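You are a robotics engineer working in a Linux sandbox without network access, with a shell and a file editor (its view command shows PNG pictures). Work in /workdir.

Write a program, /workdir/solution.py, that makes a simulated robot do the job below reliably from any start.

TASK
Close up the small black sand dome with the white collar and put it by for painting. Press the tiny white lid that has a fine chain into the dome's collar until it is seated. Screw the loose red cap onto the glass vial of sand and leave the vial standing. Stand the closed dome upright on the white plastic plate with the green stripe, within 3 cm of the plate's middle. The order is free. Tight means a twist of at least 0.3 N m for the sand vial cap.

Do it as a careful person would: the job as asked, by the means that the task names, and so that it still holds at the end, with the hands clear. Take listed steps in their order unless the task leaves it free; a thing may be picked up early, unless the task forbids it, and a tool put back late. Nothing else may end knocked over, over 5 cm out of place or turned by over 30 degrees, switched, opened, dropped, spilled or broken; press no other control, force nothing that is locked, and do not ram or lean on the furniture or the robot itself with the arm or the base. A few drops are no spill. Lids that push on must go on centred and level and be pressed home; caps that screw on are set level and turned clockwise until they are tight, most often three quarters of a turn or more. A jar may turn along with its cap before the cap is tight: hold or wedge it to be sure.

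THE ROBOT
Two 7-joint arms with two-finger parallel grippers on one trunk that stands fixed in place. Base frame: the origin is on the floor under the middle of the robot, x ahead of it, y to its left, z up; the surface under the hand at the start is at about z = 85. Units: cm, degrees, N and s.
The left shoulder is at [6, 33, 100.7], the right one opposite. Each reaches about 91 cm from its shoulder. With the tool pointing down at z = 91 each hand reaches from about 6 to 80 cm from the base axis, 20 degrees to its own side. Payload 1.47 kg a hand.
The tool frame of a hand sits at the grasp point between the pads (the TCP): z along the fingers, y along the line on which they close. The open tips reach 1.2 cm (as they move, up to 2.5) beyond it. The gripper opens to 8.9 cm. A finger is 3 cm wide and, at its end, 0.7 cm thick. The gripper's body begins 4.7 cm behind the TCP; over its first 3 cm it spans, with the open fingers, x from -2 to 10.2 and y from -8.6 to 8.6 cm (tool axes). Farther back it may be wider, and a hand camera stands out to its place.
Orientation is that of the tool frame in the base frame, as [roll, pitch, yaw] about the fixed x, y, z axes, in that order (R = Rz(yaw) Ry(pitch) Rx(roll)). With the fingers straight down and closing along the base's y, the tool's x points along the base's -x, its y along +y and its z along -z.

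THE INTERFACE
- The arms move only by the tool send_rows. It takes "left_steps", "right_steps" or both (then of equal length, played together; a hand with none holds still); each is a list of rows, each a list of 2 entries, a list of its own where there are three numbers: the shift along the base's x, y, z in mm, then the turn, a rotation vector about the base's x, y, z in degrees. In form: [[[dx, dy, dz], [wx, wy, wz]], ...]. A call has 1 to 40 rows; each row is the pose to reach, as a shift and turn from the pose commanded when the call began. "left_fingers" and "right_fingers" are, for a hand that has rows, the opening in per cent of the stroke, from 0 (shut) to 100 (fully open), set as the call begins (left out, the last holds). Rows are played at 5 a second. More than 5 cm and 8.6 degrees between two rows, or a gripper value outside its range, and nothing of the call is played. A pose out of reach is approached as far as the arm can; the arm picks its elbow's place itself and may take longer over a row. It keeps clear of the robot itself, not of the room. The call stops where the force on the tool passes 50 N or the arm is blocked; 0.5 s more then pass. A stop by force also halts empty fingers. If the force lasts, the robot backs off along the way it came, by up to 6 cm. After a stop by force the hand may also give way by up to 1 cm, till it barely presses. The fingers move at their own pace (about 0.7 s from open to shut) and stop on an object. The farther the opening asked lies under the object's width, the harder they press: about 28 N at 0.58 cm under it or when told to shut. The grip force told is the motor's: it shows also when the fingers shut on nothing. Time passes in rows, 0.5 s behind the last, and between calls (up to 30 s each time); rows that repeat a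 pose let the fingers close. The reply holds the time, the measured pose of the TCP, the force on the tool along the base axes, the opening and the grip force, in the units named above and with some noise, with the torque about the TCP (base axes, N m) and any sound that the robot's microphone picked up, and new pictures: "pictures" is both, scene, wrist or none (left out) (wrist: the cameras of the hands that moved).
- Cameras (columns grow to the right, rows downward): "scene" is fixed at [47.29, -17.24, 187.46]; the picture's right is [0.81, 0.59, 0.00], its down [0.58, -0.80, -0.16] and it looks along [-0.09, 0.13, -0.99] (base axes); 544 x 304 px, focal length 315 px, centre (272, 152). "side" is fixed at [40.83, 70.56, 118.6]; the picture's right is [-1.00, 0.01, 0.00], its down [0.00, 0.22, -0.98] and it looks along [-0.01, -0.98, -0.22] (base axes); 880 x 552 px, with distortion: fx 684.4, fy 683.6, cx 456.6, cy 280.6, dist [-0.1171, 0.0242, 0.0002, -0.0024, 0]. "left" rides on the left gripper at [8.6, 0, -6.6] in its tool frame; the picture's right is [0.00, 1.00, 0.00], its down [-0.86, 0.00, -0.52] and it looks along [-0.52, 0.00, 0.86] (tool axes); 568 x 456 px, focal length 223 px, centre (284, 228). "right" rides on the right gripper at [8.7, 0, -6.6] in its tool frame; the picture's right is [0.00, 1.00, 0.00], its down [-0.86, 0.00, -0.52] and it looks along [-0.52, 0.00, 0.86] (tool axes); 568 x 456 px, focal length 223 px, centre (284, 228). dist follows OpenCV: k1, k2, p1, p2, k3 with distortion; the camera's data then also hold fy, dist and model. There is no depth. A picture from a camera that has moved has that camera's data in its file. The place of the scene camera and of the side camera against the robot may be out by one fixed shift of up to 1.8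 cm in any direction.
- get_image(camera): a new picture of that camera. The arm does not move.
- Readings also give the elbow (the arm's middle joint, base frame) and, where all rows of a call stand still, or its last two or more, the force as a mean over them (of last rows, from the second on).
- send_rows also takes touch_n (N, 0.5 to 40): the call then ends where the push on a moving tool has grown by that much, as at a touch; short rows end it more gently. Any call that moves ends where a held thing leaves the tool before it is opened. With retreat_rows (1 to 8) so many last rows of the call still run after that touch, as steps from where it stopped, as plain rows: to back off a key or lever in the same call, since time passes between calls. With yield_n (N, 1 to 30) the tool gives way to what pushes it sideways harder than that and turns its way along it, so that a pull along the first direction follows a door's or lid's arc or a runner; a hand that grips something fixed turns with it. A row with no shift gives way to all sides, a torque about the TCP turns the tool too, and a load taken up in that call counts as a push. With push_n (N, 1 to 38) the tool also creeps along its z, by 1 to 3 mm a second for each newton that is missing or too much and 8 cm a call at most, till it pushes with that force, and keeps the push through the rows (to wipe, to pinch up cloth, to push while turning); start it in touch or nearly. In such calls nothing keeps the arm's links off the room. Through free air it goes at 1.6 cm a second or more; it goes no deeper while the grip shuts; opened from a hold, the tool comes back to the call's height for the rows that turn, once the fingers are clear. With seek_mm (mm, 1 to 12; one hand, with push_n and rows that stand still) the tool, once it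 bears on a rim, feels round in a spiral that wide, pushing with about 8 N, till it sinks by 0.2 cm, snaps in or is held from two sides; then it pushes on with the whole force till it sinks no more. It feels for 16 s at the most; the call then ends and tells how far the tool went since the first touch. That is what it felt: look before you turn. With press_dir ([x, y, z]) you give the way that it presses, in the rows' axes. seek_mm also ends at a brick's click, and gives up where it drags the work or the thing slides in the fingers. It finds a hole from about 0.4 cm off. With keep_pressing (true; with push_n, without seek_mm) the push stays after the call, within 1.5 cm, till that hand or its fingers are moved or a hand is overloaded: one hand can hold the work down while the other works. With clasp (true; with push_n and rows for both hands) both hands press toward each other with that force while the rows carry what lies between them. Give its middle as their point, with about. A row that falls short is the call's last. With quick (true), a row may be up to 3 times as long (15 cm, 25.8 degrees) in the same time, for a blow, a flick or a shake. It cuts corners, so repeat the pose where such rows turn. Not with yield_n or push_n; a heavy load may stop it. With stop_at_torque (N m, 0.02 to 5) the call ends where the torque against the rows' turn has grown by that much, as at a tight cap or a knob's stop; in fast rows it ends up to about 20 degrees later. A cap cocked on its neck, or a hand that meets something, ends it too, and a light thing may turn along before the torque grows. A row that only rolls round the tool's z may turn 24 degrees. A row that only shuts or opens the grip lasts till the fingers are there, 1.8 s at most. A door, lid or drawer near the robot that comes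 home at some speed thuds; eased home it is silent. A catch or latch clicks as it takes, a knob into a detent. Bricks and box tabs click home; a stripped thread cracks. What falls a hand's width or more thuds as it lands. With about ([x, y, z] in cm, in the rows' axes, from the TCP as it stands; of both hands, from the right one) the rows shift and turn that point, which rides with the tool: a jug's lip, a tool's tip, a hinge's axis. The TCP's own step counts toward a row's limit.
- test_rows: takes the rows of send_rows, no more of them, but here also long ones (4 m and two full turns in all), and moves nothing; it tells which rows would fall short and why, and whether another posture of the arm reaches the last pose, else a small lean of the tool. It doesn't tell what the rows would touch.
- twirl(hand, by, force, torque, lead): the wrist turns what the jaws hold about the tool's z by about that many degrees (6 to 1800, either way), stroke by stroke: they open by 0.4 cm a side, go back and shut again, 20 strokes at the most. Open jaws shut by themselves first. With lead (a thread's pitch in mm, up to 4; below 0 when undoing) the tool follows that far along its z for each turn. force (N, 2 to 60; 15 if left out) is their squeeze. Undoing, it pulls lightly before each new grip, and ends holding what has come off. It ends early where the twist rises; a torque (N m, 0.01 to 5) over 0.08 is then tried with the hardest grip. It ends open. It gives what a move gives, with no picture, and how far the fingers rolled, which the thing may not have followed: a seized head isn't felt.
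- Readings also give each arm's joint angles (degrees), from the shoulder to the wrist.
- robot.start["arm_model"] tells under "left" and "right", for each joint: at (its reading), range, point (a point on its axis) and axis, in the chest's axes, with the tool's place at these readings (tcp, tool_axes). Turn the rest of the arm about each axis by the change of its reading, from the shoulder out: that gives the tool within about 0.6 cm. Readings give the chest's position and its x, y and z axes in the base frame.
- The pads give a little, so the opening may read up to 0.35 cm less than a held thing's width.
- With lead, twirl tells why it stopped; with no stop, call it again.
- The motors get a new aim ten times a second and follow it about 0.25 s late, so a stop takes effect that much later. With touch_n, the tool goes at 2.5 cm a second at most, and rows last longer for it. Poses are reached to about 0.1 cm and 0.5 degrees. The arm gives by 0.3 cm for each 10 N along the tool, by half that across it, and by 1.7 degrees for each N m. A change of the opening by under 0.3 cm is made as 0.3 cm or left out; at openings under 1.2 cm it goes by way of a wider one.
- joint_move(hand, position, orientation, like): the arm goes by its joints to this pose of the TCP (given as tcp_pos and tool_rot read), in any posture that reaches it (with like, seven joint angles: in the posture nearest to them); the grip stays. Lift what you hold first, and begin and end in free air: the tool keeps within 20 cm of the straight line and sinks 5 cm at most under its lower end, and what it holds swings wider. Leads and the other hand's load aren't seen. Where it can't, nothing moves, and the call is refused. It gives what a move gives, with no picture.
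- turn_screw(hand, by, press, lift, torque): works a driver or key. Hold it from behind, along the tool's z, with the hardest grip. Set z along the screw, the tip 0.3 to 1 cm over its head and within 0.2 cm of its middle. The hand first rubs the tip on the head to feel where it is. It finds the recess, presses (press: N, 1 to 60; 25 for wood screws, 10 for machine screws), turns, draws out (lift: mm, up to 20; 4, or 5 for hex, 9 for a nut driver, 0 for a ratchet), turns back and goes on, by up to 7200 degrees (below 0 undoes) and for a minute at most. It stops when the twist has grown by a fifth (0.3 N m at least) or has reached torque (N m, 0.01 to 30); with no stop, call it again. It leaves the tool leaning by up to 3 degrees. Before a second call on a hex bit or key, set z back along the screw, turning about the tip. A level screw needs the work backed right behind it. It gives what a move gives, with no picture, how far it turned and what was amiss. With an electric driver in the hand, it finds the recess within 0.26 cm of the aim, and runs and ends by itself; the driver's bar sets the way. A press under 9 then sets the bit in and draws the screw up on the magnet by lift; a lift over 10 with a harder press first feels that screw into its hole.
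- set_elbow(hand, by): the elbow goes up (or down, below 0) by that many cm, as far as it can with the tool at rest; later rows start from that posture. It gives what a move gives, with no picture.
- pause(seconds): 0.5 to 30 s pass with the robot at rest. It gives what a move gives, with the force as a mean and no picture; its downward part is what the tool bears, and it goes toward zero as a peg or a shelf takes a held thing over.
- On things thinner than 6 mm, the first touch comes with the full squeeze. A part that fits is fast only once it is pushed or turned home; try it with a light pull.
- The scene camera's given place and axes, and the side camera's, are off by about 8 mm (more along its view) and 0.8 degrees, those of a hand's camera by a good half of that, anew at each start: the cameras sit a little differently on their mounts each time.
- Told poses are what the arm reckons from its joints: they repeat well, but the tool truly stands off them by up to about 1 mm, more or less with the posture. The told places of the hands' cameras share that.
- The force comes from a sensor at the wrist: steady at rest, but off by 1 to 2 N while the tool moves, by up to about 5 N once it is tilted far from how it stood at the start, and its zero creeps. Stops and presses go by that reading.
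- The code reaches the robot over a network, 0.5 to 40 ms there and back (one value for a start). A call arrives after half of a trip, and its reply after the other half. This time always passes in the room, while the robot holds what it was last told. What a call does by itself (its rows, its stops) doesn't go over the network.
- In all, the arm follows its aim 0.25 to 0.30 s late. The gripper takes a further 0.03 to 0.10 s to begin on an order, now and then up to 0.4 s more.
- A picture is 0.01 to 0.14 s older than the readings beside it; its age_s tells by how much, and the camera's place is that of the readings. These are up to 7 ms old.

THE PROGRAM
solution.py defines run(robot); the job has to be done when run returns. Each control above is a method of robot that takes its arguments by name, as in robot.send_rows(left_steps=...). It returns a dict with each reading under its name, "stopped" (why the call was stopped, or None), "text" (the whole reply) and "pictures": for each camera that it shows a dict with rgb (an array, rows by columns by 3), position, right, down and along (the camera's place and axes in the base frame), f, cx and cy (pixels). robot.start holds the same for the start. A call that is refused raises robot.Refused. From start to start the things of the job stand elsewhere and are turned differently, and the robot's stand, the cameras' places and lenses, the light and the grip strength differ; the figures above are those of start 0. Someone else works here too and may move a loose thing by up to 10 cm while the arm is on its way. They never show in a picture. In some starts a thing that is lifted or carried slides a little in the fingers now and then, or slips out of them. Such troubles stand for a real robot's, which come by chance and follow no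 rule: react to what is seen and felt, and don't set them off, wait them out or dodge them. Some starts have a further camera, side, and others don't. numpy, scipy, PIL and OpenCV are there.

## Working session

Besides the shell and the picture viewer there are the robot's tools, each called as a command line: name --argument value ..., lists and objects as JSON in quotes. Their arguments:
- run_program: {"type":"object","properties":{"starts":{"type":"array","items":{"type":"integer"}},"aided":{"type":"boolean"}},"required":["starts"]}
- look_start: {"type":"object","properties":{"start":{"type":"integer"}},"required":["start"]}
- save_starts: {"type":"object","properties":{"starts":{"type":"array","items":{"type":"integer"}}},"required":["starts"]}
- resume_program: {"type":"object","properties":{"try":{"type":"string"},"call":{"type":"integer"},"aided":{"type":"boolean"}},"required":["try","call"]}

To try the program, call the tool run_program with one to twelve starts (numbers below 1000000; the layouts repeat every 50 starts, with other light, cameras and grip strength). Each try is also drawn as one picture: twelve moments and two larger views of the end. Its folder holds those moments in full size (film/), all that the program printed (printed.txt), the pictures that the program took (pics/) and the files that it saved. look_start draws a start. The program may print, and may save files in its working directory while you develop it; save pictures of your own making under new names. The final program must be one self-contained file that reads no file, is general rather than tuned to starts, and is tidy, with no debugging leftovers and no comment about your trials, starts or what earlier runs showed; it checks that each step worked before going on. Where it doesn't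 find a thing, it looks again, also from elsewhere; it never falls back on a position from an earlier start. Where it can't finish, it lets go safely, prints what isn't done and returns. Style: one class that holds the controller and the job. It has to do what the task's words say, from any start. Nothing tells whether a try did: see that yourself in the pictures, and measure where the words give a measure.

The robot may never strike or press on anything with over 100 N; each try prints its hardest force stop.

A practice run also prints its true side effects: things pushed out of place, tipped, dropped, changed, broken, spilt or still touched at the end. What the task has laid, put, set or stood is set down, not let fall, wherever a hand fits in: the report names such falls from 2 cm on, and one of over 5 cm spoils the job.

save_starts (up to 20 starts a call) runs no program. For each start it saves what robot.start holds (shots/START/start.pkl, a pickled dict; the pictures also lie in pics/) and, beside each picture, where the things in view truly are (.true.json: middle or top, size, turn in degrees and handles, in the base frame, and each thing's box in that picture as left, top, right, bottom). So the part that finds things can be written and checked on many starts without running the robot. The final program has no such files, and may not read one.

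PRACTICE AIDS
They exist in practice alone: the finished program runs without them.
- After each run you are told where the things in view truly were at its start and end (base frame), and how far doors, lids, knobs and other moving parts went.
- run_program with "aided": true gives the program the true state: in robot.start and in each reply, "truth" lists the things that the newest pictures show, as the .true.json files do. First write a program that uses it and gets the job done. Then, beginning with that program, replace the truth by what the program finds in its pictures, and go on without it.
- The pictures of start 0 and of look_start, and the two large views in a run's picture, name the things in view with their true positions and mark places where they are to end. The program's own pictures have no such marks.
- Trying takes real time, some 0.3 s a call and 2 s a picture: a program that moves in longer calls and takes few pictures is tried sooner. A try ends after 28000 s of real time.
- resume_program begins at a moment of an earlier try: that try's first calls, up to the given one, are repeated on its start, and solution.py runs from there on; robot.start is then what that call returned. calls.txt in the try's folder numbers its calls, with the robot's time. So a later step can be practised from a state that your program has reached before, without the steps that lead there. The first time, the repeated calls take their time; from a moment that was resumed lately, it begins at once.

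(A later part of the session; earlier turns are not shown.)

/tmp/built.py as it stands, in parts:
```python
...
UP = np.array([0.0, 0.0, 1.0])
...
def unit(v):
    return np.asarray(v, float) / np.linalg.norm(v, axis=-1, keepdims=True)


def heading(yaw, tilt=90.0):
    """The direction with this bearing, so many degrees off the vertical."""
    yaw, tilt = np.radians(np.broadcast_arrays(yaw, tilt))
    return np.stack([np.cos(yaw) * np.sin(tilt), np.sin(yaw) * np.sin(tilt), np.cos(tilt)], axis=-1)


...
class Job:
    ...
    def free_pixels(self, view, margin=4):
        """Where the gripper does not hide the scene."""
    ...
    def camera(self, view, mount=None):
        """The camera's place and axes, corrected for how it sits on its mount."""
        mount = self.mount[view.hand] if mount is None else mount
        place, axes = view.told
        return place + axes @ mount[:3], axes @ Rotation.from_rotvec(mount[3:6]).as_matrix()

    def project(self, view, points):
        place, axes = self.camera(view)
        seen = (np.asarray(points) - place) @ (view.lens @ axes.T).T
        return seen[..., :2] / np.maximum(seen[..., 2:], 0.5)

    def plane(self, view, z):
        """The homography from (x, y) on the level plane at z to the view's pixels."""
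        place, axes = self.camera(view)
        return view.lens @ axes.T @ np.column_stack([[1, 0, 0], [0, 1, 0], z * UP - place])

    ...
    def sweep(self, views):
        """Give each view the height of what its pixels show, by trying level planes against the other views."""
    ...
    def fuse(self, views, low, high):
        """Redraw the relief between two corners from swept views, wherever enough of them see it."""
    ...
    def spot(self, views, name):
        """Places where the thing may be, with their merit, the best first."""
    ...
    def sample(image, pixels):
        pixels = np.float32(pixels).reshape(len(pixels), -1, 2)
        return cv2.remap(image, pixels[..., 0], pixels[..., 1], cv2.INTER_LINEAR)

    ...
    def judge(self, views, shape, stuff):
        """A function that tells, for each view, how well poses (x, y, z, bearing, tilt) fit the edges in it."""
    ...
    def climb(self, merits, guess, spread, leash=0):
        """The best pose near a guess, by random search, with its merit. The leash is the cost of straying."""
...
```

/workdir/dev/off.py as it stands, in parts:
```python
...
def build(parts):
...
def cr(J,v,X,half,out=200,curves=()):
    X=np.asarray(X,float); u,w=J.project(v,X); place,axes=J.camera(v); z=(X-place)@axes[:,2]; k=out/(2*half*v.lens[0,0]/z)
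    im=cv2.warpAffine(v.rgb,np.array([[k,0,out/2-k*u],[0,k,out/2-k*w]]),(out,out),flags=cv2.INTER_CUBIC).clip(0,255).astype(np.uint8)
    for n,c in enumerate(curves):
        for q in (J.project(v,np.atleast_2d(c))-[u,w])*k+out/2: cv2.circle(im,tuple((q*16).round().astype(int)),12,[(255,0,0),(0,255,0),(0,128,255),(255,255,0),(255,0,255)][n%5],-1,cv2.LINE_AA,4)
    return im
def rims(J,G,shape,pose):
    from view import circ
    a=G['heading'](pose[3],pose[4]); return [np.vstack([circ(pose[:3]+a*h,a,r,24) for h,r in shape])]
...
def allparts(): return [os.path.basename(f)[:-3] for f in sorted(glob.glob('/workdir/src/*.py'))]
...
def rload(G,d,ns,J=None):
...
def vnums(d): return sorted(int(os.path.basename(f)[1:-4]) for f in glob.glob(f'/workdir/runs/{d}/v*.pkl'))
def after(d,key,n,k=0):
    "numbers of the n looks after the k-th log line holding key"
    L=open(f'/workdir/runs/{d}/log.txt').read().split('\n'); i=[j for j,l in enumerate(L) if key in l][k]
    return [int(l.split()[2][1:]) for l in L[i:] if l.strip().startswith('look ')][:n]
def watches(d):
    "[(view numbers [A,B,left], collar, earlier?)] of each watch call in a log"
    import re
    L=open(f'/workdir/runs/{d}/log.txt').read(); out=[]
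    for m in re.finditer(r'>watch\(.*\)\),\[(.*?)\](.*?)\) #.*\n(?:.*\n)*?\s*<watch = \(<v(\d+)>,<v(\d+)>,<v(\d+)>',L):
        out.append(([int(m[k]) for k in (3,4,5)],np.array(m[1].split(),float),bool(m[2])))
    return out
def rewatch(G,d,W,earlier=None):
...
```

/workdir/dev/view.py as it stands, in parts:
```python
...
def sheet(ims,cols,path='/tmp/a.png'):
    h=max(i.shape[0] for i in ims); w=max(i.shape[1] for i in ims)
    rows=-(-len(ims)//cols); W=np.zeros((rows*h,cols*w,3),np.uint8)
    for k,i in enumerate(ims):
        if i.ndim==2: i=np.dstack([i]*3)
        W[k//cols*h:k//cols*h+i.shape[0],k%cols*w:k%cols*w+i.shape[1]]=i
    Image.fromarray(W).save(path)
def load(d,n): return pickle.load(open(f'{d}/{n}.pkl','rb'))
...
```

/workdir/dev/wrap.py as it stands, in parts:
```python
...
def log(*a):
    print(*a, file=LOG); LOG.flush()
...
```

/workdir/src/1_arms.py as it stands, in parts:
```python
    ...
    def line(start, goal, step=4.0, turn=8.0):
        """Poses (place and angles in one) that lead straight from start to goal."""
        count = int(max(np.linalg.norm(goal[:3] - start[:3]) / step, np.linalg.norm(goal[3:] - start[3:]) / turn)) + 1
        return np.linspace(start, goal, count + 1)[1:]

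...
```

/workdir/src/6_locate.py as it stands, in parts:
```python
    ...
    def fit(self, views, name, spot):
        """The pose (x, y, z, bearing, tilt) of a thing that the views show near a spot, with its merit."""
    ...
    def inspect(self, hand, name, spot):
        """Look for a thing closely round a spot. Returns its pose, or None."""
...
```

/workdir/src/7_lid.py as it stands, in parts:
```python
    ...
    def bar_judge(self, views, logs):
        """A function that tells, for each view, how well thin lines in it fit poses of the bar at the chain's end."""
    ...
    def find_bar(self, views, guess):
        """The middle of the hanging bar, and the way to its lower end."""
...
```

```bash
cd /workdir/dev; cat > t.py <<'E'
from off import *
import json
G=build(allparts()); heading=G['heading']
ims=[]
for d in ['035_start7','035_start14','035_start26','034_start22','034_start3','034_start5','033_start0']:
    ns=vnums(d)[:10]; J,V=rload(G,d,ns)
    for v in V: v.free=J.free_pixels(v)
    J.sweep(V[:5]); J.sweep(V[5:])
    pickle.dump([v.heights for v in V],open(f'/tmp/h_{d}.pkl','wb'))
    t=[v.T['chained dome lid']['centre'] for v in V if 'chained dome lid' in v.T][0]
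    S=J.spot(V,'lid')[:7]
    print(d,t,[(round(float(m),2),*p.round().astype(int).tolist()) for m,p in S])
    for m,p in S:
        X=np.r_[p,86.2]; v=min(V,key=lambda v:np.linalg.norm(J.camera(v)[0]-X)+100*(not (0<J.project(v,X)[0]<568 and 0<J.project(v,X)[1]<380)))
        ims.append(cr(J,v,X,4,170))
sheet(ims,7)
E
python t.py; python - <<'E'
import json,glob
for f in sorted(glob.glob('/workdir/shots/0/pics/*.true.json')):
    print(f,[(t['name'],t.get('centre'),t.get('size')) for t in json.load(open(f))['things'] if 'lid' in t['name'] or 'chain' in t['name']])
E
```

```text
035_start7 [73.6, 21.3, 86.0] [(0.76, 67, -49), (0.64, 87, 12), (0.54, 73, 21), (0.42, 27, -41), (0.33, 46, -23), (0.33, 33, -44), (0.31, 33, -53)]
035_start14 [63.6, 16.3, 86.0] [(0.86, 63, 16), (0.69, 67, 44), (0.62, 77, 6), (0.54, 79, 4), (0.46, 25, -41), (0.43, 25, -48), (0.33, 71, 13)]
035_start26 [63.6, 21.3, 86.0] [(0.65, 66, 48), (0.61, 77, 11), (0.6, 64, 21), (0.52, 79, 9), (0.45, 25, -42), (0.43, 32, -23), (0.43, 25, -46)]
034_start22 [68.6, 16.3, 86.0] [(0.91, 69, 16), (0.79, 62, -54), (0.76, 85, 4), (0.73, 72, 44), (0.71, 82, 6), (0.49, 29, -52), (0.39, 58, 54)]
034_start3 [73.6, 26.3, 86.0] [(0.94, 74, 26), (0.72, 88, 15), (0.51, 33, -38), (0.49, 28, -48), (0.48, 34, -33), (0.43, 77, 28), (0.41, 34, -42)]
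034_start5 [73.6, 16.3, 86.0] [(0.94, 73, 16), (0.74, 76, 43), (0.54, 87, 6), (0.52, 64, 48), (0.49, 63, 44), (0.36, 63, 53), (0.36, 34, 37)]
033_start0 [68.6, 16.3, 86.0] [(0.94, 69, 16), (0.86, 62, -54), (0.8, 73, 44), (0.72, 70, 44), (0.64, 85, 4), (0.64, 82, 6), (0.59, 46, -39)]
/workdir/shots/0/pics/000_left.true.json [('engine black jar lid', [70.0, -18.0, 88.8], [3.5, 3.5, 1.1])]
/workdir/shots/0/pics/000_right.true.json [('engine black jar lid', [70.0, -18.0, 88.8], [3.5, 3.5, 1.1])]
/workdir/shots/0/pics/000_scene.true.json [('engine black jar lid', [70.0, -18.0, 88.8], [3.5, 3.5, 1.1])]
/workdir/shots/0/pics/000_side.true.json [('engine black jar lid', [70.0, -18.0, 88.8], [3.5, 3.5, 1.1])]
```

View /tmp/a.png

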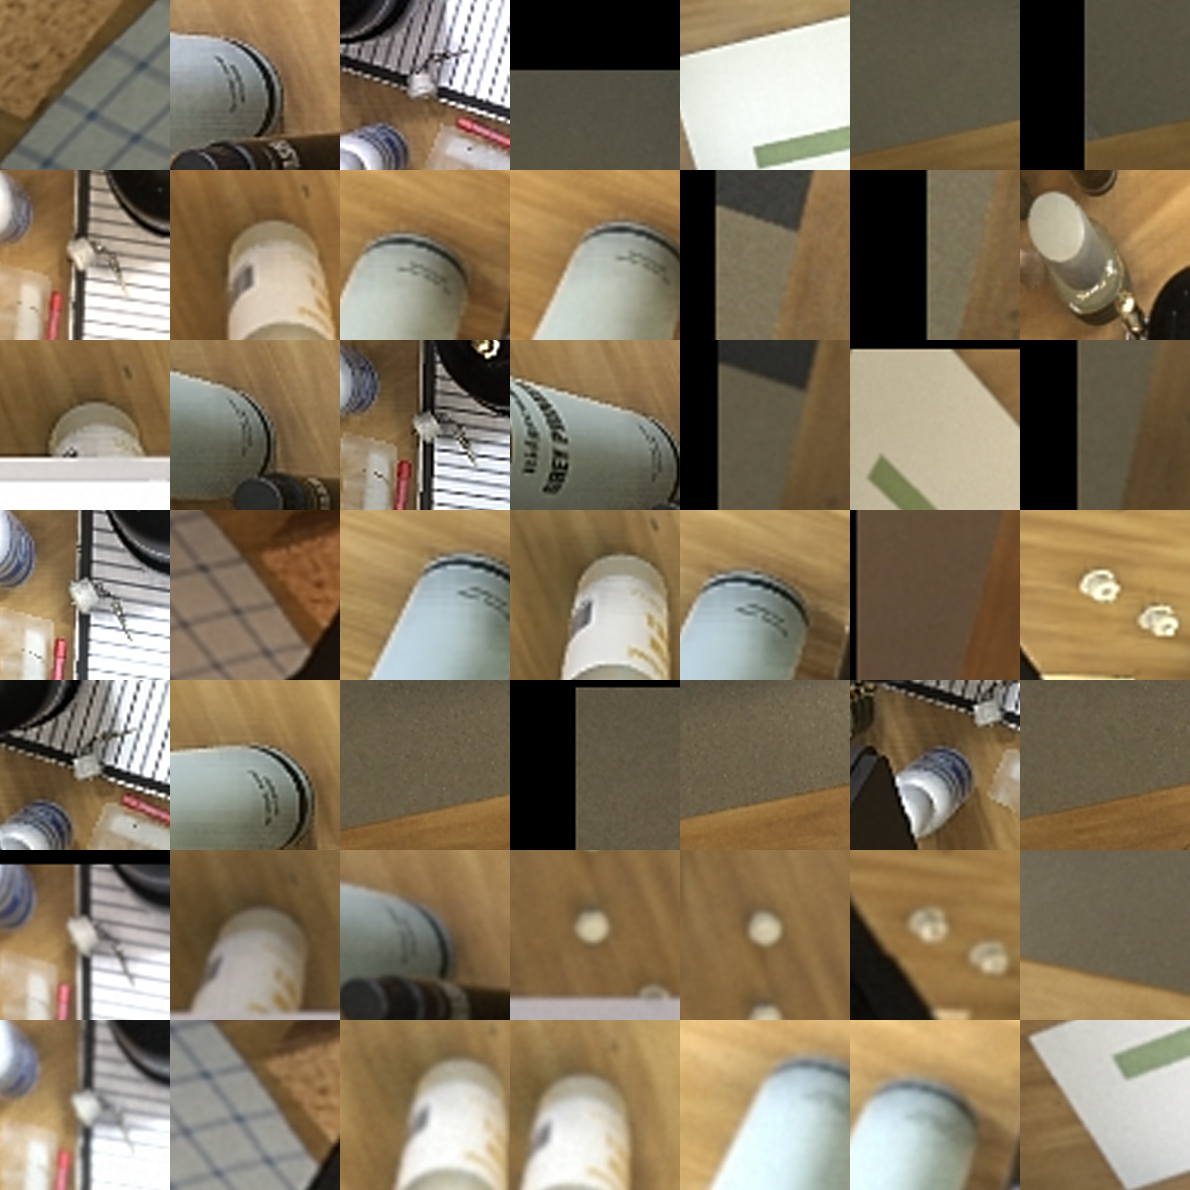

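```bash
cd /workdir/dev; cat > t.py <<'E'
from off import *
import json
G=build(allparts()); heading=G['heading']
for d in ['035_start7','035_start14','035_start26','034_start22','034_start3','034_start5','033_start0']:
    ns=vnums(d)[:10]; J,V=rload(G,d,ns)
    for v,h in zip(V,pickle.load(open(f'/tmp/h_{d}.pkl','rb'))): v.free=J.free_pixels(v); v.heights=h
    J.relief[:]=0; J.fuse(V,*G['AREA'])
    t=[v.T['chained dome lid']['centre'] for v in V if 'chained dome lid' in v.T][0]
    out=[]
    for m,p in J.spot(V,'lid')[:7]:
        X=np.r_[p,86.2]
        W=sorted(V,key=lambda v:np.linalg.norm(J.camera(v)[0]-X)+100*(not J.sample(v.free,J.project(v,X[None]))[0,0]))[:3]
        pose,f=J.fit(W,'lid',p)
        out.append(f"{'*' if np.linalg.norm(p-t[:2])<1.5 else ''}{m:.2f}/{f:.2f}({p[0]:.0f},{p[1]:.0f})")
    print(d,*out)
    ns=after(d,'>inspect(left,lid',4,-1); J,V=rload(G,d,ns)
    for v in V: v.free=J.free_pixels(v)
    pose,f=J.fit(V,'lid',np.array(t)+[0,.1,0])
    me=J.bar_judge(V,[v.log for v in V]); r=[]
    for c in (pose[:3]-2*heading(pose[3]), np.r_[t[0]-9,t[1]-16,85.6], np.r_[t[0]-1,t[1]+7,85.6]):
      c[2]=pose[2]-.5 if c[2]>85.7 else 85.1
      best=max((J.climb(me,np.r_[c,b,90],np.array([1,1,.05,30,0]),[.01,.01,1,0,0]) for b in range(0,180,30)),key=lambda x:x[1]); r.append((best[0][:3]-pose[:3],round(best[1],2)))
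    print('    ',pose,round(f,2),*r)
E
python t.py | sed 's/np.float64//g; s/array//g'
```

```text
035_start7 0.76/0.22(67,-49) 0.64/0.28(87,12) *0.54/0.58(73,21) 0.42/0.01(27,-41) 0.33/0.17(46,-23) 0.33/-0.05(33,-44) 0.31/-0.08(33,-53)
     [73.52 21.57 86.09 94.68 76.  ] 0.37 (([ 0.04, -0.82, -0.5 ]), (0.25)) (([ -8.95, -18.21,  -0.97]), (0.03)) (([-2.97,  4.71, -0.99]), (0.12))
035_start14 *0.86/0.45(63,16) 0.69/0.17(67,44) 0.62/0.02(77,6) 0.54/0.08(79,4) 0.46/-0.01(25,-41) 0.43/-0.03(25,-48) 0.33/0.34(71,13)
     [63.47 16.45 86.03 89.33 76.  ] 0.35 (([ 1.06, -2.43, -0.5 ]), (0.2)) (([ -9.32, -16.22,  -0.92]), (-0.01)) (([-2.53,  4.71, -0.92]), (0.14))
035_start26 0.65/0.19(66,48) 0.61/0.08(77,11) *0.60/0.55(64,21) 0.52/0.11(79,9) 0.45/-0.04(25,-42) 0.43/0.01(32,-23) 0.43/-0.06(25,-46)
     [63.49 21.36 86.03 90.63 76.  ] 0.45 (([ 0.51, -2.02, -0.51]), (0.26)) (([ -9.4 , -15.63,  -0.93]), (0.0)) (([-2.55,  4.74, -0.91]), (0.12))
034_start22 *0.91/0.48(69,16) 0.79/nan(62,-54) 0.76/0.26(85,4) 0.73/0.25(72,44) 0.71/0.19(82,6) 0.49/-0.02(29,-52) 0.39/0.29(58,54)
     [68.6  16.61 86.17 90.47 76.  ] 0.4 (([ 0.58, -1.97, -0.52]), (0.28)) (([ -9.79, -16.39,  -1.06]), (-0.01)) (([-2.57,  4.76, -1.04]), (0.15))
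034_start3 *0.94/0.58(74,26) 0.72/0.21(88,15) 0.51/0.04(33,-38) 0.49/0.02(28,-48) 0.48/0.08(34,-33) 0.43/0.33(77,28) 0.41/0.00(34,-42)
     [73.55 26.58 86.12 89.5  76.  ] 0.49 (([ 0.54, -2.04, -0.55]), (0.27)) (([ -9.44, -16.66,  -1.01]), (-0.01)) (([-3.03,  4.73, -0.98]), (0.14))
034_start5 *0.94/0.40(73,16) 0.74/0.15(76,43) 0.54/0.22(87,6) 0.52/0.34(64,48) 0.49/0.38(63,44) 0.36/0.25(63,53) 0.36/-0.03(34,37)
     [73.5  16.4  86.05 88.81 76.  ] 0.36 (([ 1.3 , -1.26, -0.59]), (0.24)) (([ -9.36, -16.28,  -0.94]), (-0.02)) (([-2.2 ,  6.1 , -0.94]), (0.14))
033_start0 *0.94/0.39(69,16) 0.86/nan(62,-54) 0.80/0.23(73,44) 0.72/0.14(70,44) 0.64/0.22(85,4) 0.64/0.16(82,6) 0.59/0.17(46,-39)
     [68.47 16.54 86.15 88.56 76.  ] 0.3 (([ 1.5 , -1.06, -0.54]), (0.22)) (([ -9.33, -16.93,  -1.04]), (-0.02)) (([-2.6 ,  4.71, -1.03]), (0.13))
numpy/_core/fromnumeric.py:3860: RuntimeWarning: Mean of empty slice.
  return _methods._mean(a, axis=axis, dtype=dtype,
numpy/_core/_methods.py:144: RuntimeWarning: invalid value encountered in divide
  ret = ret.dtype.type(ret / rcount)
```

```bash
cd /workdir; wc -l src/*.py; grep -n "def " src/6_locate.py src/7_lid.py; ls runs | tail -3; ls dev; sed -n 1,60p dev/e18.py; cat dev/e17.py
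```

```text
   90 src/0_head.py
   99 src/1_arms.py
  108 src/2_eyes.py
   51 src/3_relief.py
   79 src/3b_room.py
   75 src/4_find.py
   52 src/5_fit.py
   88 src/6_locate.py
  112 src/7_lid.py
  754 total
src/6_locate.py:3:    def survey(self, hand):
src/6_locate.py:18:    def scan(self, hand, spot, height, yaws, gap=STROKE):
src/6_locate.py:32:    def fit(self, views, name, spot):
src/6_locate.py:44:    def inspect(self, hand, name, spot):
src/6_locate.py:61:    def candidates(self, name):
src/6_locate.py:71:    def locate(self, hand, name):
src/6_locate.py:81:    def take_stock(self):
src/7_lid.py:3:    def lid_grasps(self, lid, spots, mismatch):
src/7_lid.py:13:    def grip_lid(self, lid, place, angles):
src/7_lid.py:25:    def take_lid(self):
src/7_lid.py:37:    def upright(axis):
src/7_lid.py:41:    def watch_posts(self, collar):
src/7_lid.py:57:    def watch(self, posts, collar, earlier=None):
src/7_lid.py:78:    def find_held_lid(self, views, flange, axis):
src/7_lid.py:86:    def bar_judge(self, views, logs):
src/7_lid.py:92:        def merits(poses):
src/7_lid.py:104:    def find_bar(self, views, guess):
035_start14
035_start26
035_start7
ba.py
base.py
e1.py
e10.py
e11.py
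e12.py
e13.py
e14.py
e15.py
e16.py
e17.py
e18.py
e19.py
e2.py
e20.py
e21.py
e22.py
e3.py
e4.py
e5.py
e6.py
e7.py
e8.py
e9.py
ed.py
geo.py
hm.py
kin.py
lay.py
lib.py
mk.sh
off.py
t.py
t2.py
view.py
wrap.py
x11.npy
def run(robot):
    b=B(robot); h='right'; g='left'
    C=np.array([51,-23,85.]); V=np.array([47.6,-8.1,85.])
    for gap in (2.5,2.5,0,0):
        b.move(h,gap=gap,hold=4); b.say(h)
        for z in (4,6,8,11):
            b.move(h,C+Z*z,step=2); b.say(h); tr(b.shot(h),'vial cap')
        if b.last['right_finger_gap']<2: return
        b.move(h,C+Z*2.75,step=2,hold=2); b.move(h,gap=4.5,hold=3)
def run(robot):
    b=B(robot); h='right'; g='left'
    b.move(g,[35,35,115],90)
    C=np.array([51,-23,85.]); V=np.array([47.6,-8.1,85.])
    Y=90
    b.move(h,C+Z*12,Y-360+40,gap=4.5); b.say(h,1)
    for k in range(3):
        t=get(b.shot(h),'sand vial cap'); C[:2]=t['centre'][:2]
        b.move(h,C+Z*6,gap=4.5); b.move(h,C+Z*2.6,step=3,hold=2)
        b.move(h,gap=2.5,hold=4); b.say(h)
        b.move(h,C+Z*12,step=2)
        if b.last['right_finger_force']>5: break
        b.move(h,C+Z*12,gap=4.5)
    a=(Y,-75); R=att(a); T=V+Z*3.2-R@[0,0,1.6]; u=head(Y)
    b.move(g,T-u*8+Z*15,a,gap=4.5); b.shot(g); b.say(g,1)
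    b.move(g,T-u*4,a,step=3)
    b.move(g,T,a,step=1)
    b.move(g,gap=3.2,hold=3); b.move(g,gap=0,hold=4); b.say(g,1); tr(b.shot(g),'vial')
    b.move(h,V+Z*12,step=3,hold=2); tr(b.shot(h),'vial'); b.shot(g)
    for dx,dy in ((.4,0),(.3,0),(.2,0),(0,.3),(0,.2),(0,-.2),(-.2,0),(0,0)):
        b.move(h,V+[dx,dy,9.7],step=1)
        b.move(h,V+[dx,dy,8],step=.1,touch_n=3); b.say(h); tr(b.shot(g),'vial')
        if dx or dy: b.move(h,V+[dx,dy,9.7],step=1)
```

```bash
cd /workdir/dev; cat > t.py <<'E'
from off import *
import re
G=build(allparts()); heading=G['heading']; UP=G['UP']
ims=[]
for s in (5,3,22):
  d=f'034_start{s}'; W=watches(d); L=open(f'/workdir/runs/{d}/log.txt').read()
  res=re.findall(r'^(RES|DEEP).* (IN|--)$',L,re.M); k=0
  for w in W[:-2]:
    if not w[2]: J,B,collar=rewatch(G,d,w); continue
    J,V,collar=rewatch(G,d,w,B)
    out=[]
    for mask in (0,1):
      if mask:
        for v in V:
            a,b=J.project(v,[collar-.6*UP,collar+3*UP]).round().astype(int); cv2.line(v.free,tuple(a),tuple(b),0,7)
      me=J.bar_judge(V[:2],[v.log-b.log for v,b in zip(V,B)])
      best=max((J.climb(me,np.r_[collar+[0,0,.1],b,90],np.array([.5,.5,.05,30,8]),[.01,.01,.3,0,1e-4]) for b in range(0,180,30)),key=lambda x:x[1])
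      out+=[round(float(best[1]),2),(best[0]-np.r_[collar,0,0]).round(1)]
    print(s,res[k],*out); k+=1
  J,V,collar=rewatch(G,d,W[-1]); T=V[1].T
  print('truth',T['chained dome lid'],T['sand dome']['centre'],'collar',collar,[round(float(v.merit),2) for v in V],[v.drift-b.drift for v,b in zip(V,B)])
  g=np.r_[collar+.6*UP,0,0]
  for name,views in (('watch',V),('watch2',V[:2])):
    lid,m=J.climb(J.judge(views,G['LID'],'white'),g,np.array([.25,.25,.1,120,10]),[0,0,.1,0,0]); print(name,lid-np.r_[collar,0,0],round(m,2))
  ims+=[cr(J,v,collar+.4*UP,1.6,200,rims(J,G,G['LID'],lid)) for v in V]
  J,V=rload(G,d,vnums(d)[-4:])
  c,m=J.climb(J.judge(V,G['COLLAR'],'white'),np.r_[collar,0,0],np.array([.15,.15,.1,0,0]),[0,0,.25,0,0])
  lid,m2=J.climb(J.judge(V,G['LID'],'white'),g,np.array([.25,.25,.1,120,10]),[0,0,.1,0,0]); print('left',c,round(m,2),lid-c,round(m2,2))
  ims+=[cr(J,v,collar+.4*UP,1.6,200,rims(J,G,G['LID'],lid)+rims(J,G,G['COLLAR'],c)) for v in V]
sheet(ims,7)
E
python t.py | sed 's/array//g' | cut -c1-330
```

```text
5 ('RES', '--') 0.52 [ 0.1 -0.   0.1 27.4 93.7] 0.44 [ 0.1 -0.1  0.1 28.7 94.4]
5 ('DEEP', '--') 0.49 [ 0.1 -0.1  0.1 30.8 92.9] 0.42 [ 0.1 -0.1  0.1 29.3 91.7]
5 ('RES', '--') 0.47 [ -0.1   0.1   0.2 210.1  88.6] 0.42 [-0.1  0.2  0.  34.6 89.3]
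5 ('DEEP', '--') 0.51 [-0.2  0.2  0.1 28.3 88. ] 0.43 [ 0.   0.   0.2 32.1 87.3]
5 ('RES', '--') 0.47 [  0.5   0.1   0.2 222.3  81.7] 0.38 [  0.1  -0.1   0.1 224.9  94.9]
5 ('DEEP', '--') 0.51 [  0.2   0.    0.2 208.2  93.8] 0.42 [ 0.2 -0.1  0.3 33.3 88.5]
5 ('RES', 'IN') 0.28 [ 0.1  0.6  0.1  3.9 89.1] 0.22 [ 0.1  0.6  0.1  4.7 90.8]
5 ('DEEP', 'IN') 0.4 [  0.4   0.3   0.2   1.7 105.2] 0.34 [  0.5   0.6  -0.  -15.7  94.8]
truth {'name': 'chained dome lid', 'centre': [57.5, -5.5, 89.8], 'size': [1.4, 1.4, 1.7], 'yaw': -116.0, 'tilt': 0, 'foot_top_z': [89.0, 90.6]} [57.1, -5.8, 87.2] collar [57.16 -5.85 89.33] [0.45, 0.51, 0.5] [([0.05, 0.04, 0.01]), ([ 0.07,  0.07, -0.06]), ([-0.13,  0.38, -0.16])]
watch [   0.21    0.43    0.55 -259.21  -26.1 ] 0.38
watch2 [   0.37    0.18    0.76 -242.15  -11.41] 0.39
left [57.13 -5.86 89.31  0.    0.  ] 0.53 [  0.43   0.22   0.64 126.73 -17.44] 0.42
3 ('RES', '--') 0.47 [-0.   0.2  0.2 21.5 86.5] 0.41 [-0.   0.2  0.2 19.4 85.2]
3 ('DEEP', '--') 0.52 [  0.1  -0.1   0.1 199.2  95.7] 0.46 [ 0.1 -0.2  0.2 20.  86.4]
3 ('RES', '--') 0.45 [-0.2  0.2  0.2 21.3 85.3] 0.38 [ -0.1   0.1   0.2 201.7  94.2]
3 ('DEEP', '--') 0.49 [ -0.1  -0.1   0.1 193.6  92.7] 0.44 [-0.1 -0.   0.1 12.9 86.7]
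3 ('RES', '--') 0.51 [  0.4   0.3   0.1 205.6 103. ] 0.39 [ 0.4  0.2  0.2 32.5 81.9]
3 ('DEEP', 'IN') 0.46 [  0.4  -0.5   0.1 192.3  99.2] 0.39 [ -0.1  -0.5   0.  -11.4  91.6]
truth {'name': 'chained dome lid', 'centre': [52.8, 8.9, 89.8], 'size': [1.4, 1.4, 1.7], 'yaw': -108.0, 'tilt': 0, 'foot_top_z': [89.0, 90.6]} [52.6, 8.5, 87.2] collar [52.56  8.59 89.34] [0.52, 0.5, 0.33] [([-0.03,  0.02, -0.01]), ([-0.04,  0.02, -0.06]), ([-0.05,  0.18, -0.38])]
watch [  0.28   0.48   0.53 274.5   29.1 ] 0.39
watch2 [  0.2    0.28   0.71 -79.12   9.75] 0.48
left [52.59  8.6  89.37  0.    0.  ] 0.58 [   0.25    0.43    0.75 -122.31  -19.59] 0.6
22 ('RES', '--') 0.37 [  0.3   0.6   0.1 -12.2  96.5] 0.29 [  0.3   0.7   0.  168.6  83.8]
22 ('DEEP', '--') 0.42 [  0.3   0.4   0.  171.1  81.7] 0.32 [  0.5   0.6  -0.  152.   86.1]
22 ('RES', 'IN') 0.34 [  0.4   0.2   0.2  -1.6 101.7] 0.28 [  0.2   0.4   0.1 176.6  84.2]
22 ('DEEP', 'IN') 0.47 [-0.2  0.   0.2 19.  83.2] 0.39 [-0.1  0.1  0.1 14.4 82.1]
truth {'name': 'chained dome lid', 'centre': [45.2, -11.3, 89.8], 'size': [1.4, 1.4, 1.7], 'yaw': -121.0, 'tilt': 0, 'foot_top_z': [89.0, 90.6]} [44.9, -11.7, 87.2] collar [ 45.05 -11.53  89.44] [0.49, 0.43, 0.39] [([ 0.07,  0.12, -0.07]), ([ 0.13,  0.16, -0.08]), ([-0.01,  0.34, -0.23])]
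watch [  0.2    0.45   0.52 266.01  33.68] 0.33
watch2 [  0.14  -0.17   0.34 -50.35 -28.14] 0.36
left [ 44.97 -11.56  89.44   0.     0.  ] 0.64 [ 0.39  0.46  0.73 50.46 34.08] 0.6
```

View /tmp/a.png

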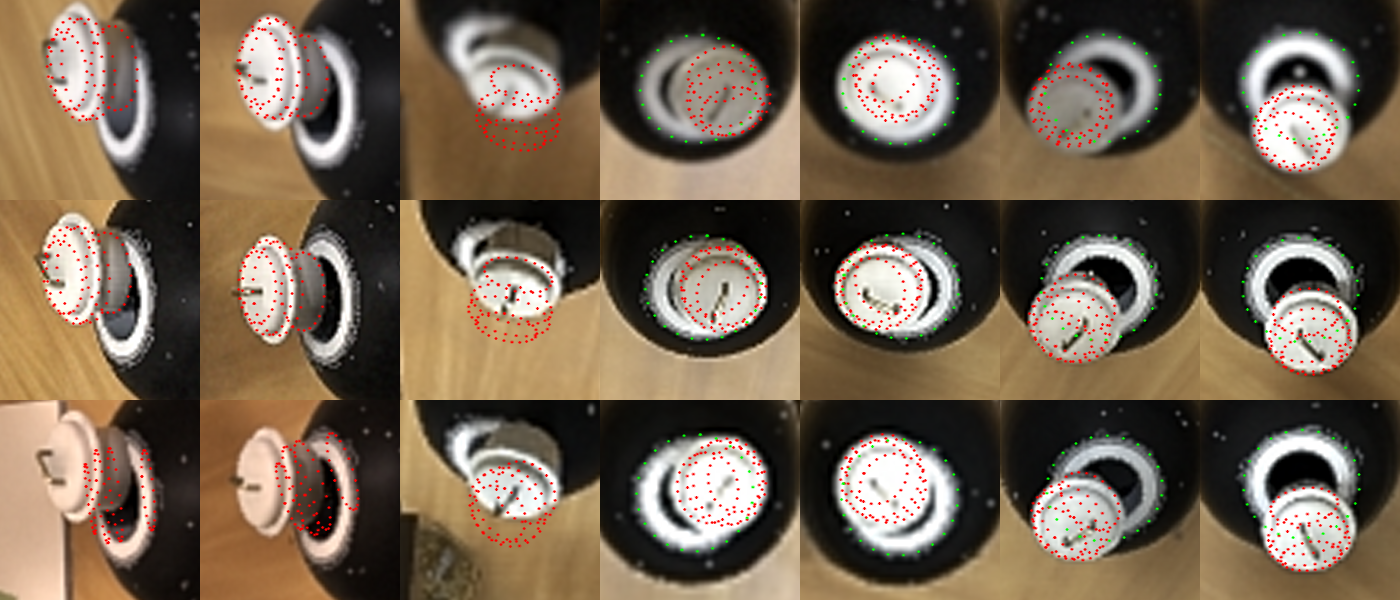

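```bash
cd /workdir/dev; cat > t.py <<'E'
from off import *
import re
G=build(allparts()); heading=G['heading']; UP=G['UP']; unit=G['unit']
data=[]
for s in (5,3,22):
  d=f'034_start{s}'; W=watches(d); L=open(f'/workdir/runs/{d}/log.txt').read()
  res=re.findall(r'^(RES|DEEP).* (IN|--)$',L,re.M); k=0
  for w in W[:-2]:
    if not w[2]: J,B,collar=rewatch(G,d,w); continue
    J,V,collar=rewatch(G,d,w,B); data.append((f'{s}{res[k][0][0]}',res[k][1],J,V[:2],B[:2],collar)); k+=1
ims=[]
for name,ok,J,V,B,collar in data:
    for v,b in zip(V,B):
        H=J.plane(b,collar[2])@np.linalg.inv(J.plane(v,collar[2]))
        w=cv2.warpPerspective(b.log,H,(568,456),flags=cv2.INTER_CUBIC|cv2.WARP_INVERSE_MAP)
        ims.append(cr(J,v,collar+.2*UP,1.7,130)); cv2.putText(ims[-1],name+ok,(2,14),0,.5,(255,0,0),1)
        v.rgb=np.clip(128+110*(v.log-w),0,255); ims.append(cr(J,v,collar+.2*UP,1.7,130))
sheet(ims,12)
E
python t.py
```

```text
(no output)
```

View /tmp/a.png

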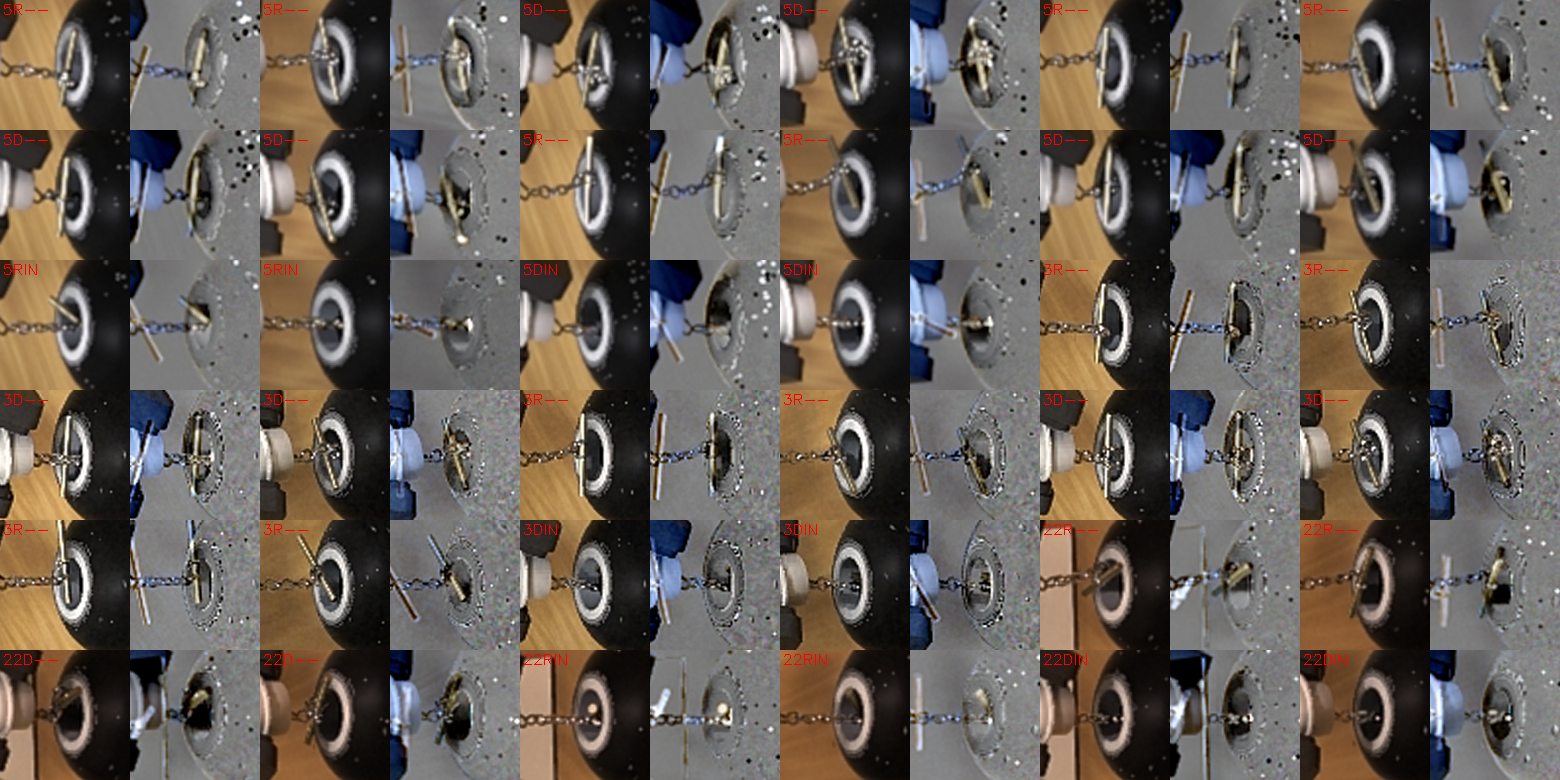

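```bash
cd /workdir/dev; cat > t.py <<'E'
from off import *
import re,copy
G=build(allparts()); heading=G['heading']; UP=G['UP']; unit=G['unit']
data=[]
for s in (5,3,22):
  d=f'034_start{s}'; W=watches(d); L=open(f'/workdir/runs/{d}/log.txt').read()
  res=re.findall(r'^(RES|DEEP).* (IN|--)$',L,re.M); k=0
  for w in W[:-2]:
    if not w[2]: J,B,collar=rewatch(G,d,w); continue
    J,V,collar=rewatch(G,d,w,B); data.append((f'{s}{res[k][0][0]}',res[k][1],V[:2],B[:2],collar)); k+=1; data[-1]+=(J,)
for s in (14,26):
  d=f'035_start{s}'; W=watches(d); L=open(f'/workdir/runs/{d}/log.txt').read()
  for w,(n,ok) in zip(W,re.findall(r'look r v(\d+).*\nRES.* (IN|--)$',L,re.M)):
    J,B,collar=rewatch(G,d,w); _,V=rload(G,d,[int(n)],J); b=min(B[:2],key=lambda b:np.linalg.norm(b.tool[0]-V[0].tool[0])); V[0].told=V[0].told[0]+b.drift,V[0].told[1]
    data.append((f'{s}b',ok,V,[b],collar,J))
for s in (5,0,14):
  d=f'033_start{s}'; L=open(f'/workdir/runs/{d}/log.txt').read()
  for m in list(re.finditer(r'>find_bar\(\(<v(\d+)>,<v(\d+)>\),\[(.*?)\]\).*\n<find_bar.*\n(?:.*\n)*?.*look l v(\d+).*\n.*look r v(\d+).*\n(?:.*\n)*?RES (.*)',L)):
    J,V=rload(G,d,[int(m[k]) for k in (2,5)]); collar=np.array(m[3].split(),float)-[0,0,1.8]
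    f,mm=J.climb(J.judge(V[:1],G['COLLAR'],'white'),np.append(collar,[0,0]),np.array([.15,.15,.15,0,0]),[.2,.2,.2,0,0])
    for v in V: v.told=v.told[0]+collar-f[:3],v.told[1]
    data.append((f'{s}a',m[6][-2:],V[1:],V[:1],collar,J))
out=[]
for name,ok,V,B,collar,J in data:
    item=[]
    for v,b in zip(V,B):
        u,w=J.project(v,collar).round().astype(int); win=np.s_[w-48:w+48,u-48:u+48]
        H=J.plane(b,collar[2])@np.linalg.inv(J.plane(v,collar[2]))
        wb=cv2.warpPerspective(b.rgb,H,(568,456),flags=cv2.INTER_CUBIC|cv2.WARP_INVERSE_MAP).clip(0,255)
        place,axes=J.camera(v); lens=v.lens.copy(); lens[0,2]-=u-48; lens[1,2]-=w-48
        item.append((v.rgb[win].copy(),wb[win].copy(),place-collar,lens@axes.T))
    out.append((name,ok,item))
pickle.dump(out,open('/workdir/dev/inout.pkl','wb')); print(len(out))
E
python t.py; cat > t3.py <<'E'
from off import *
G=build(allparts()); heading=G['heading']; UP=G['UP']; unit=G['unit']; Job=G['Job']
D=pickle.load(open('inout.pkl','rb'))
g=np.arange(-1.5,1.51,.1)
P=np.array([(x,y,b) for x in g for y in g for b in range(0,180,8) if np.hypot(x,y)<1.5])
marks=np.linspace(-1,1,16)
pts=np.c_[P[:,:2],0*P[:,0]][:,None]+heading(P[:,2])[:,None]*marks[:,None]
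r=np.hypot(P[:,0],P[:,1]); pts[...,2]=(.08-.25*np.maximum(r-.9,0)**1.5)[:,None]
def score(item,off,K,mode,mask,blur=.7):
    tot=[]
    for a,b,place,M in item:
        pr=lambda X:(lambda s:s[...,:2]/s[...,2:])((X-place)@M.T)
        px=pr(pts); span=px[:,-1:]-px[:,:1]; n=unit(span)[...,::-1]*[1,-1]
        free=np.ones((96,96),np.float32)
        if mask:
            p,q=pr(np.array([-.6*UP,3*UP])).round().astype(int); cv2.line(free,tuple(p),tuple(q),0,mask)
        f=Job.sample(free,px)
        la,lb=[cv2.GaussianBlur(np.log(x+off),(0,0),blur) for x in (a,b)]
        def ridge(im):
            on,l,rr=[Job.sample(im,px+n*k) for k in (0,2.7,-2.7)]
            return np.sqrt(np.maximum(((on-l)*(on-rr)).sum(2),0)) if mode[1]=='s' else np.minimum(np.linalg.norm(on-l,axis=2),np.linalg.norm(on-rr,axis=2))
        sat=lambda x:x/(x+K)
        if mode[0]=='d': s=sat(ridge(la-lb))
        elif mode[0]=='m': s=sat(np.minimum(ridge(la-lb),ridge(la)))
        else: s=sat(np.maximum(ridge(la)-ridge(lb),0))
        tot.append(s*f)
    s=np.mean(tot,0); h=s.reshape(-1,2,8).mean(2)
    return ((h.min(1)+h.mean(1))/2).max()
for off,K,mode,mask in [(12,.15,'dn',0),(40,.15,'dn',0),(40,.15,'ds',0),(40,.15,'ms',0),(40,.15,'ms',6),(40,.15,'bs',6),(40,.15,'bs',0),(40,.3,'ms',6),(80,.1,'ms',6)]:
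    R=[(score(it,off,K,mode,mask),n,ok) for n,ok,it in D]
    I=sorted([(round(float(s),2),n) for s,n,ok in R if ok=='IN'])[::-1]; O=sorted([(round(float(s),2),n) for s,n,ok in R if ok!='IN'])
    print(off,K,mode,mask,'IN',I[:4],I[len(I)//2][0],'OUT',O[:5],O[len(O)//2][0])
E
python t3.py
```

```text
bash:  5639 Killed                     python t.py
Traceback (most recent call last):
  File "/workdir/dev/t3.py", line 3, in <module>
    D=pickle.load(open('inout.pkl','rb'))
                  ~~~~^^^^^^^^^^^^^^^^^^
FileNotFoundError: [Errno 2] No such file or directory: 'inout.pkl'
```

```bash
cd /workdir/dev; python - <<'E'
s=open('t.py').read()
head,tail=s.split("out=[]\nfor name,ok,V,B,collar,J in data:\n")
body,end=tail.split("pickle.dump")
fn="out=[]\ndef add(name,ok,V,B,collar,J):\n"+body
head=head.replace("data=[]\n",fn).replace("data.append((f'{s}{res[k][0][0]}',res[k][1],V[:2],B[:2],collar)); k+=1; data[-1]+=(J,)","add(f'{s}{res[k][0][0]}',res[k][1],V[:2],B[:2],collar,J); k+=1").replace("data.append((f'{s}b',ok,V,[b],collar,J))","add(f'{s}b',ok,V,[b],collar,J)").replace("data.append((f'{s}a',m[6][-2:],V[1:],V[:1],collar,J))","add(f'{s}a',m[6][-2:],V[1:],V[:1],collar,J)")
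open('t.py','w').write(head+"pickle.dump"+end)
E
python t.py && python t3.py
```

```text
103
12 0.15 dn 0 IN [(0.75, '14b'), (0.7, '14b'), (0.7, '14b'), (0.69, '14b')] 0.6 OUT [(0.6, '14a'), (0.62, '26b'), (0.62, '5R'), (0.63, '14b'), (0.63, '5a')] 0.69
40 0.15 dn 0 IN [(0.71, '14b'), (0.66, '14b'), (0.66, '14b'), (0.66, '14a')] 0.55 OUT [(0.54, '14a'), (0.56, '26b'), (0.56, '5R'), (0.58, '14b'), (0.58, '5a')] 0.64
40 0.15 ds 0 IN [(0.72, '14a'), (0.71, '14b'), (0.7, '14b'), (0.69, '14b')] 0.52 OUT [(0.46, '14a'), (0.46, '22R'), (0.46, '5a'), (0.47, '26b'), (0.5, '22D')] 0.57
40 0.15 ms 0 IN [(0.66, '14b'), (0.63, '14b'), (0.61, '14b'), (0.6, '14a')] 0.49 OUT [(0.28, '22D'), (0.29, '5a'), (0.33, '22R'), (0.33, '3R'), (0.37, '3R')] 0.46
40 0.15 ms 6 IN [(0.66, '14b'), (0.5, '14a'), (0.49, '14b'), (0.44, '14a')] 0.26 OUT [(0.19, '26b'), (0.21, '22R'), (0.24, '5a'), (0.25, '22D'), (0.26, '3R')] 0.39
40 0.15 bs 6 IN [(0.66, '14b'), (0.52, '14a'), (0.49, '14a'), (0.47, '14b')] 0.33 OUT [(0.25, '26b'), (0.26, '22D'), (0.26, '22R'), (0.29, '14a'), (0.29, '3R')] 0.42
40 0.15 bs 0 IN [(0.66, '14b'), (0.63, '14b'), (0.61, '14b'), (0.61, '14a')] 0.5 OUT [(0.31, '22D'), (0.35, '3R'), (0.38, '3R'), (0.39, '22R'), (0.4, '5R')] 0.49
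40 0.3 ms 6 IN [(0.53, '14b'), (0.4, '14a'), (0.36, '14b'), (0.35, '14a')] 0.18 OUT [(0.13, '26b'), (0.16, '22R'), (0.17, '5a'), (0.18, '22D'), (0.19, '14a')] 0.3
80 0.1 ms 6 IN [(0.68, '14b'), (0.52, '14a'), (0.51, '14b'), (0.46, '14a')] 0.28 OUT [(0.2, '26b'), (0.23, '22R'), (0.26, '22D'), (0.26, '5a'), (0.27, '3R')] 0.4
```

```bash
cd /workdir/dev; python - <<'E'
s=open('t3.py').read()
s=s.replace("tot.append(s*f)","tot.append((s-T0)*f*np.linalg.norm(span,axis=2)/34)")
s=s[:s.index('for off,K,mode,mask in')]+'''
for off,K,mode,mask,T0 in [(12,.15,'dn',0,.35),(40,.15,'dn',6,.3),(40,.15,'ds',6,.3),(40,.15,'ms',0,.25),(40,.15,'ms',6,.2),(40,.15,'mn',6,.25),(40,.15,'bs',6,.25),(40,.07,'ms',6,.3),(40,.07,'mn',6,.4)]:
  R=[(score(it,off,K,mode,mask),n,ok,len(it)) for n,ok,it in D]
  for nv in (1,2):
    I=sorted([(round(float(s),2),n) for s,n,ok,k in R if ok=='IN' and k==nv])[::-1]; O=sorted([(round(float(s),2),n) for s,n,ok,k in R if ok!='IN' and k==nv])
    print(off,K,mode,mask,nv,'IN',*[f'{a}:{b}' for a,b in I[:5]],'|',I[len(I)//2][0],'OUT',*[f'{a}:{b}' for a,b in O[:6]],'|',O[len(O)//2][0])
'''
open('t3.py','w').write(s)
E
python t3.py
```

```text
12 0.15 dn 0 1 IN 0.32:14b 0.31:14b 0.29:14b 0.27:26b 0.27:26b | 0.19 OUT 0.15:26b 0.18:26b 0.19:14a 0.21:14b 0.26:14b 0.28:26b | 0.43
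12 0.15 dn 0 2 IN 0.3:5D 0.3:3D 0.29:22D 0.17:22R 0.14:5R | 0.29 OUT 0.31:22R 0.34:22D 0.34:5R 0.37:5R 0.38:3R 0.38:5R | 0.39
40 0.15 dn 6 1 IN 0.21:14b 0.19:26b 0.18:14b 0.18:14b 0.18:0a | 0.13 OUT 0.08:26b 0.12:14a 0.13:14b 0.13:26b 0.17:14b 0.19:5a | 0.36
40 0.15 dn 6 2 IN 0.23:5D 0.22:22D 0.19:3D 0.11:22R 0.1:5R | 0.19 OUT 0.21:22R 0.28:22D 0.29:5R 0.29:5R 0.3:3R 0.3:3R | 0.32
40 0.15 ds 6 1 IN 0.22:14b 0.21:14b 0.17:0a 0.16:14b 0.16:14b | 0.1 OUT 0.09:26b 0.1:26b 0.11:14b 0.13:14a 0.19:14b 0.19:5a | 0.34
40 0.15 ds 6 2 IN 0.19:3D 0.16:5D 0.12:22D 0.08:22R 0.07:5R | 0.12 OUT 0.13:22R 0.14:22D 0.2:5R 0.2:5R 0.22:3R 0.24:5D | 0.27
40 0.15 ms 0 1 IN 0.21:14b 0.2:26b 0.19:14b 0.19:14b 0.19:0a | 0.14 OUT 0.05:5a 0.09:14a 0.1:26b 0.1:26b 0.1:5a 0.12:14b | 0.27
40 0.15 ms 0 2 IN 0.07:5R 0.05:5D 0.04:3D 0.02:22R 0.01:22D | 0.04 OUT 0.04:22D 0.04:22R 0.11:3R 0.15:3R 0.16:5R 0.17:5R | 0.18
40 0.15 ms 6 1 IN 0.24:14b 0.2:0a 0.19:0a 0.19:0a 0.18:14b | 0.08 OUT 0.05:26b 0.07:14a 0.07:14b 0.11:5a 0.11:5a 0.13:26b | 0.29
40 0.15 ms 6 2 IN 0.08:5R 0.05:3D 0.04:22R 0.02:5D 0.01:22D | 0.04 OUT 0.06:22D 0.09:22R 0.13:3R 0.19:5R 0.19:5R 0.2:3R | 0.2
40 0.15 mn 6 1 IN 0.21:14b 0.21:0a 0.2:0a 0.19:14b 0.19:14b | 0.13 OUT 0.09:26b 0.13:14a 0.14:26b 0.15:14b 0.16:14b 0.19:14b | 0.36
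40 0.15 mn 6 2 IN 0.24:5D 0.22:22D 0.2:3D 0.15:22R 0.1:5R | 0.2 OUT 0.19:22R 0.23:22D 0.26:5R 0.27:3R 0.28:3R 0.29:5R | 0.3
40 0.15 bs 6 1 IN 0.22:14b 0.17:0a 0.17:0a 0.16:14a 0.16:0a | 0.09 OUT 0.04:26b 0.04:5a 0.06:14a 0.1:14b 0.11:14b 0.12:26b | 0.32
40 0.15 bs 6 2 IN 0.08:5R 0.05:3D 0.03:5D 0.03:22D 0.02:22R | 0.03 OUT 0.05:22D 0.08:3R 0.1:22R 0.16:5R 0.18:3R 0.2:5D | 0.2
40 0.07 ms 6 1 IN 0.24:14b 0.2:14b 0.19:0a 0.18:0a 0.18:0a | 0.08 OUT 0.07:14b 0.07:26b 0.08:14a 0.11:26b 0.12:5a 0.13:5a | 0.27
40 0.07 ms 6 2 IN 0.07:5R 0.03:3D 0.0:22R -0.02:5D -0.03:22D | 0.0 OUT 0.04:22D 0.09:22R 0.09:3R 0.15:5R 0.17:3R 0.17:5D | 0.17
40 0.07 mn 6 1 IN 0.2:14b 0.2:0a 0.2:0a 0.19:26b 0.19:14b | 0.14 OUT 0.1:26b 0.14:14a 0.16:26b 0.17:14b 0.17:14b 0.2:26b | 0.35
40 0.07 mn 6 2 IN 0.25:5D 0.22:22D 0.21:3D 0.16:22R 0.1:5R | 0.21 OUT 0.19:22R 0.25:22D 0.27:3R 0.28:5R 0.29:3R 0.29:5D | 0.29
```

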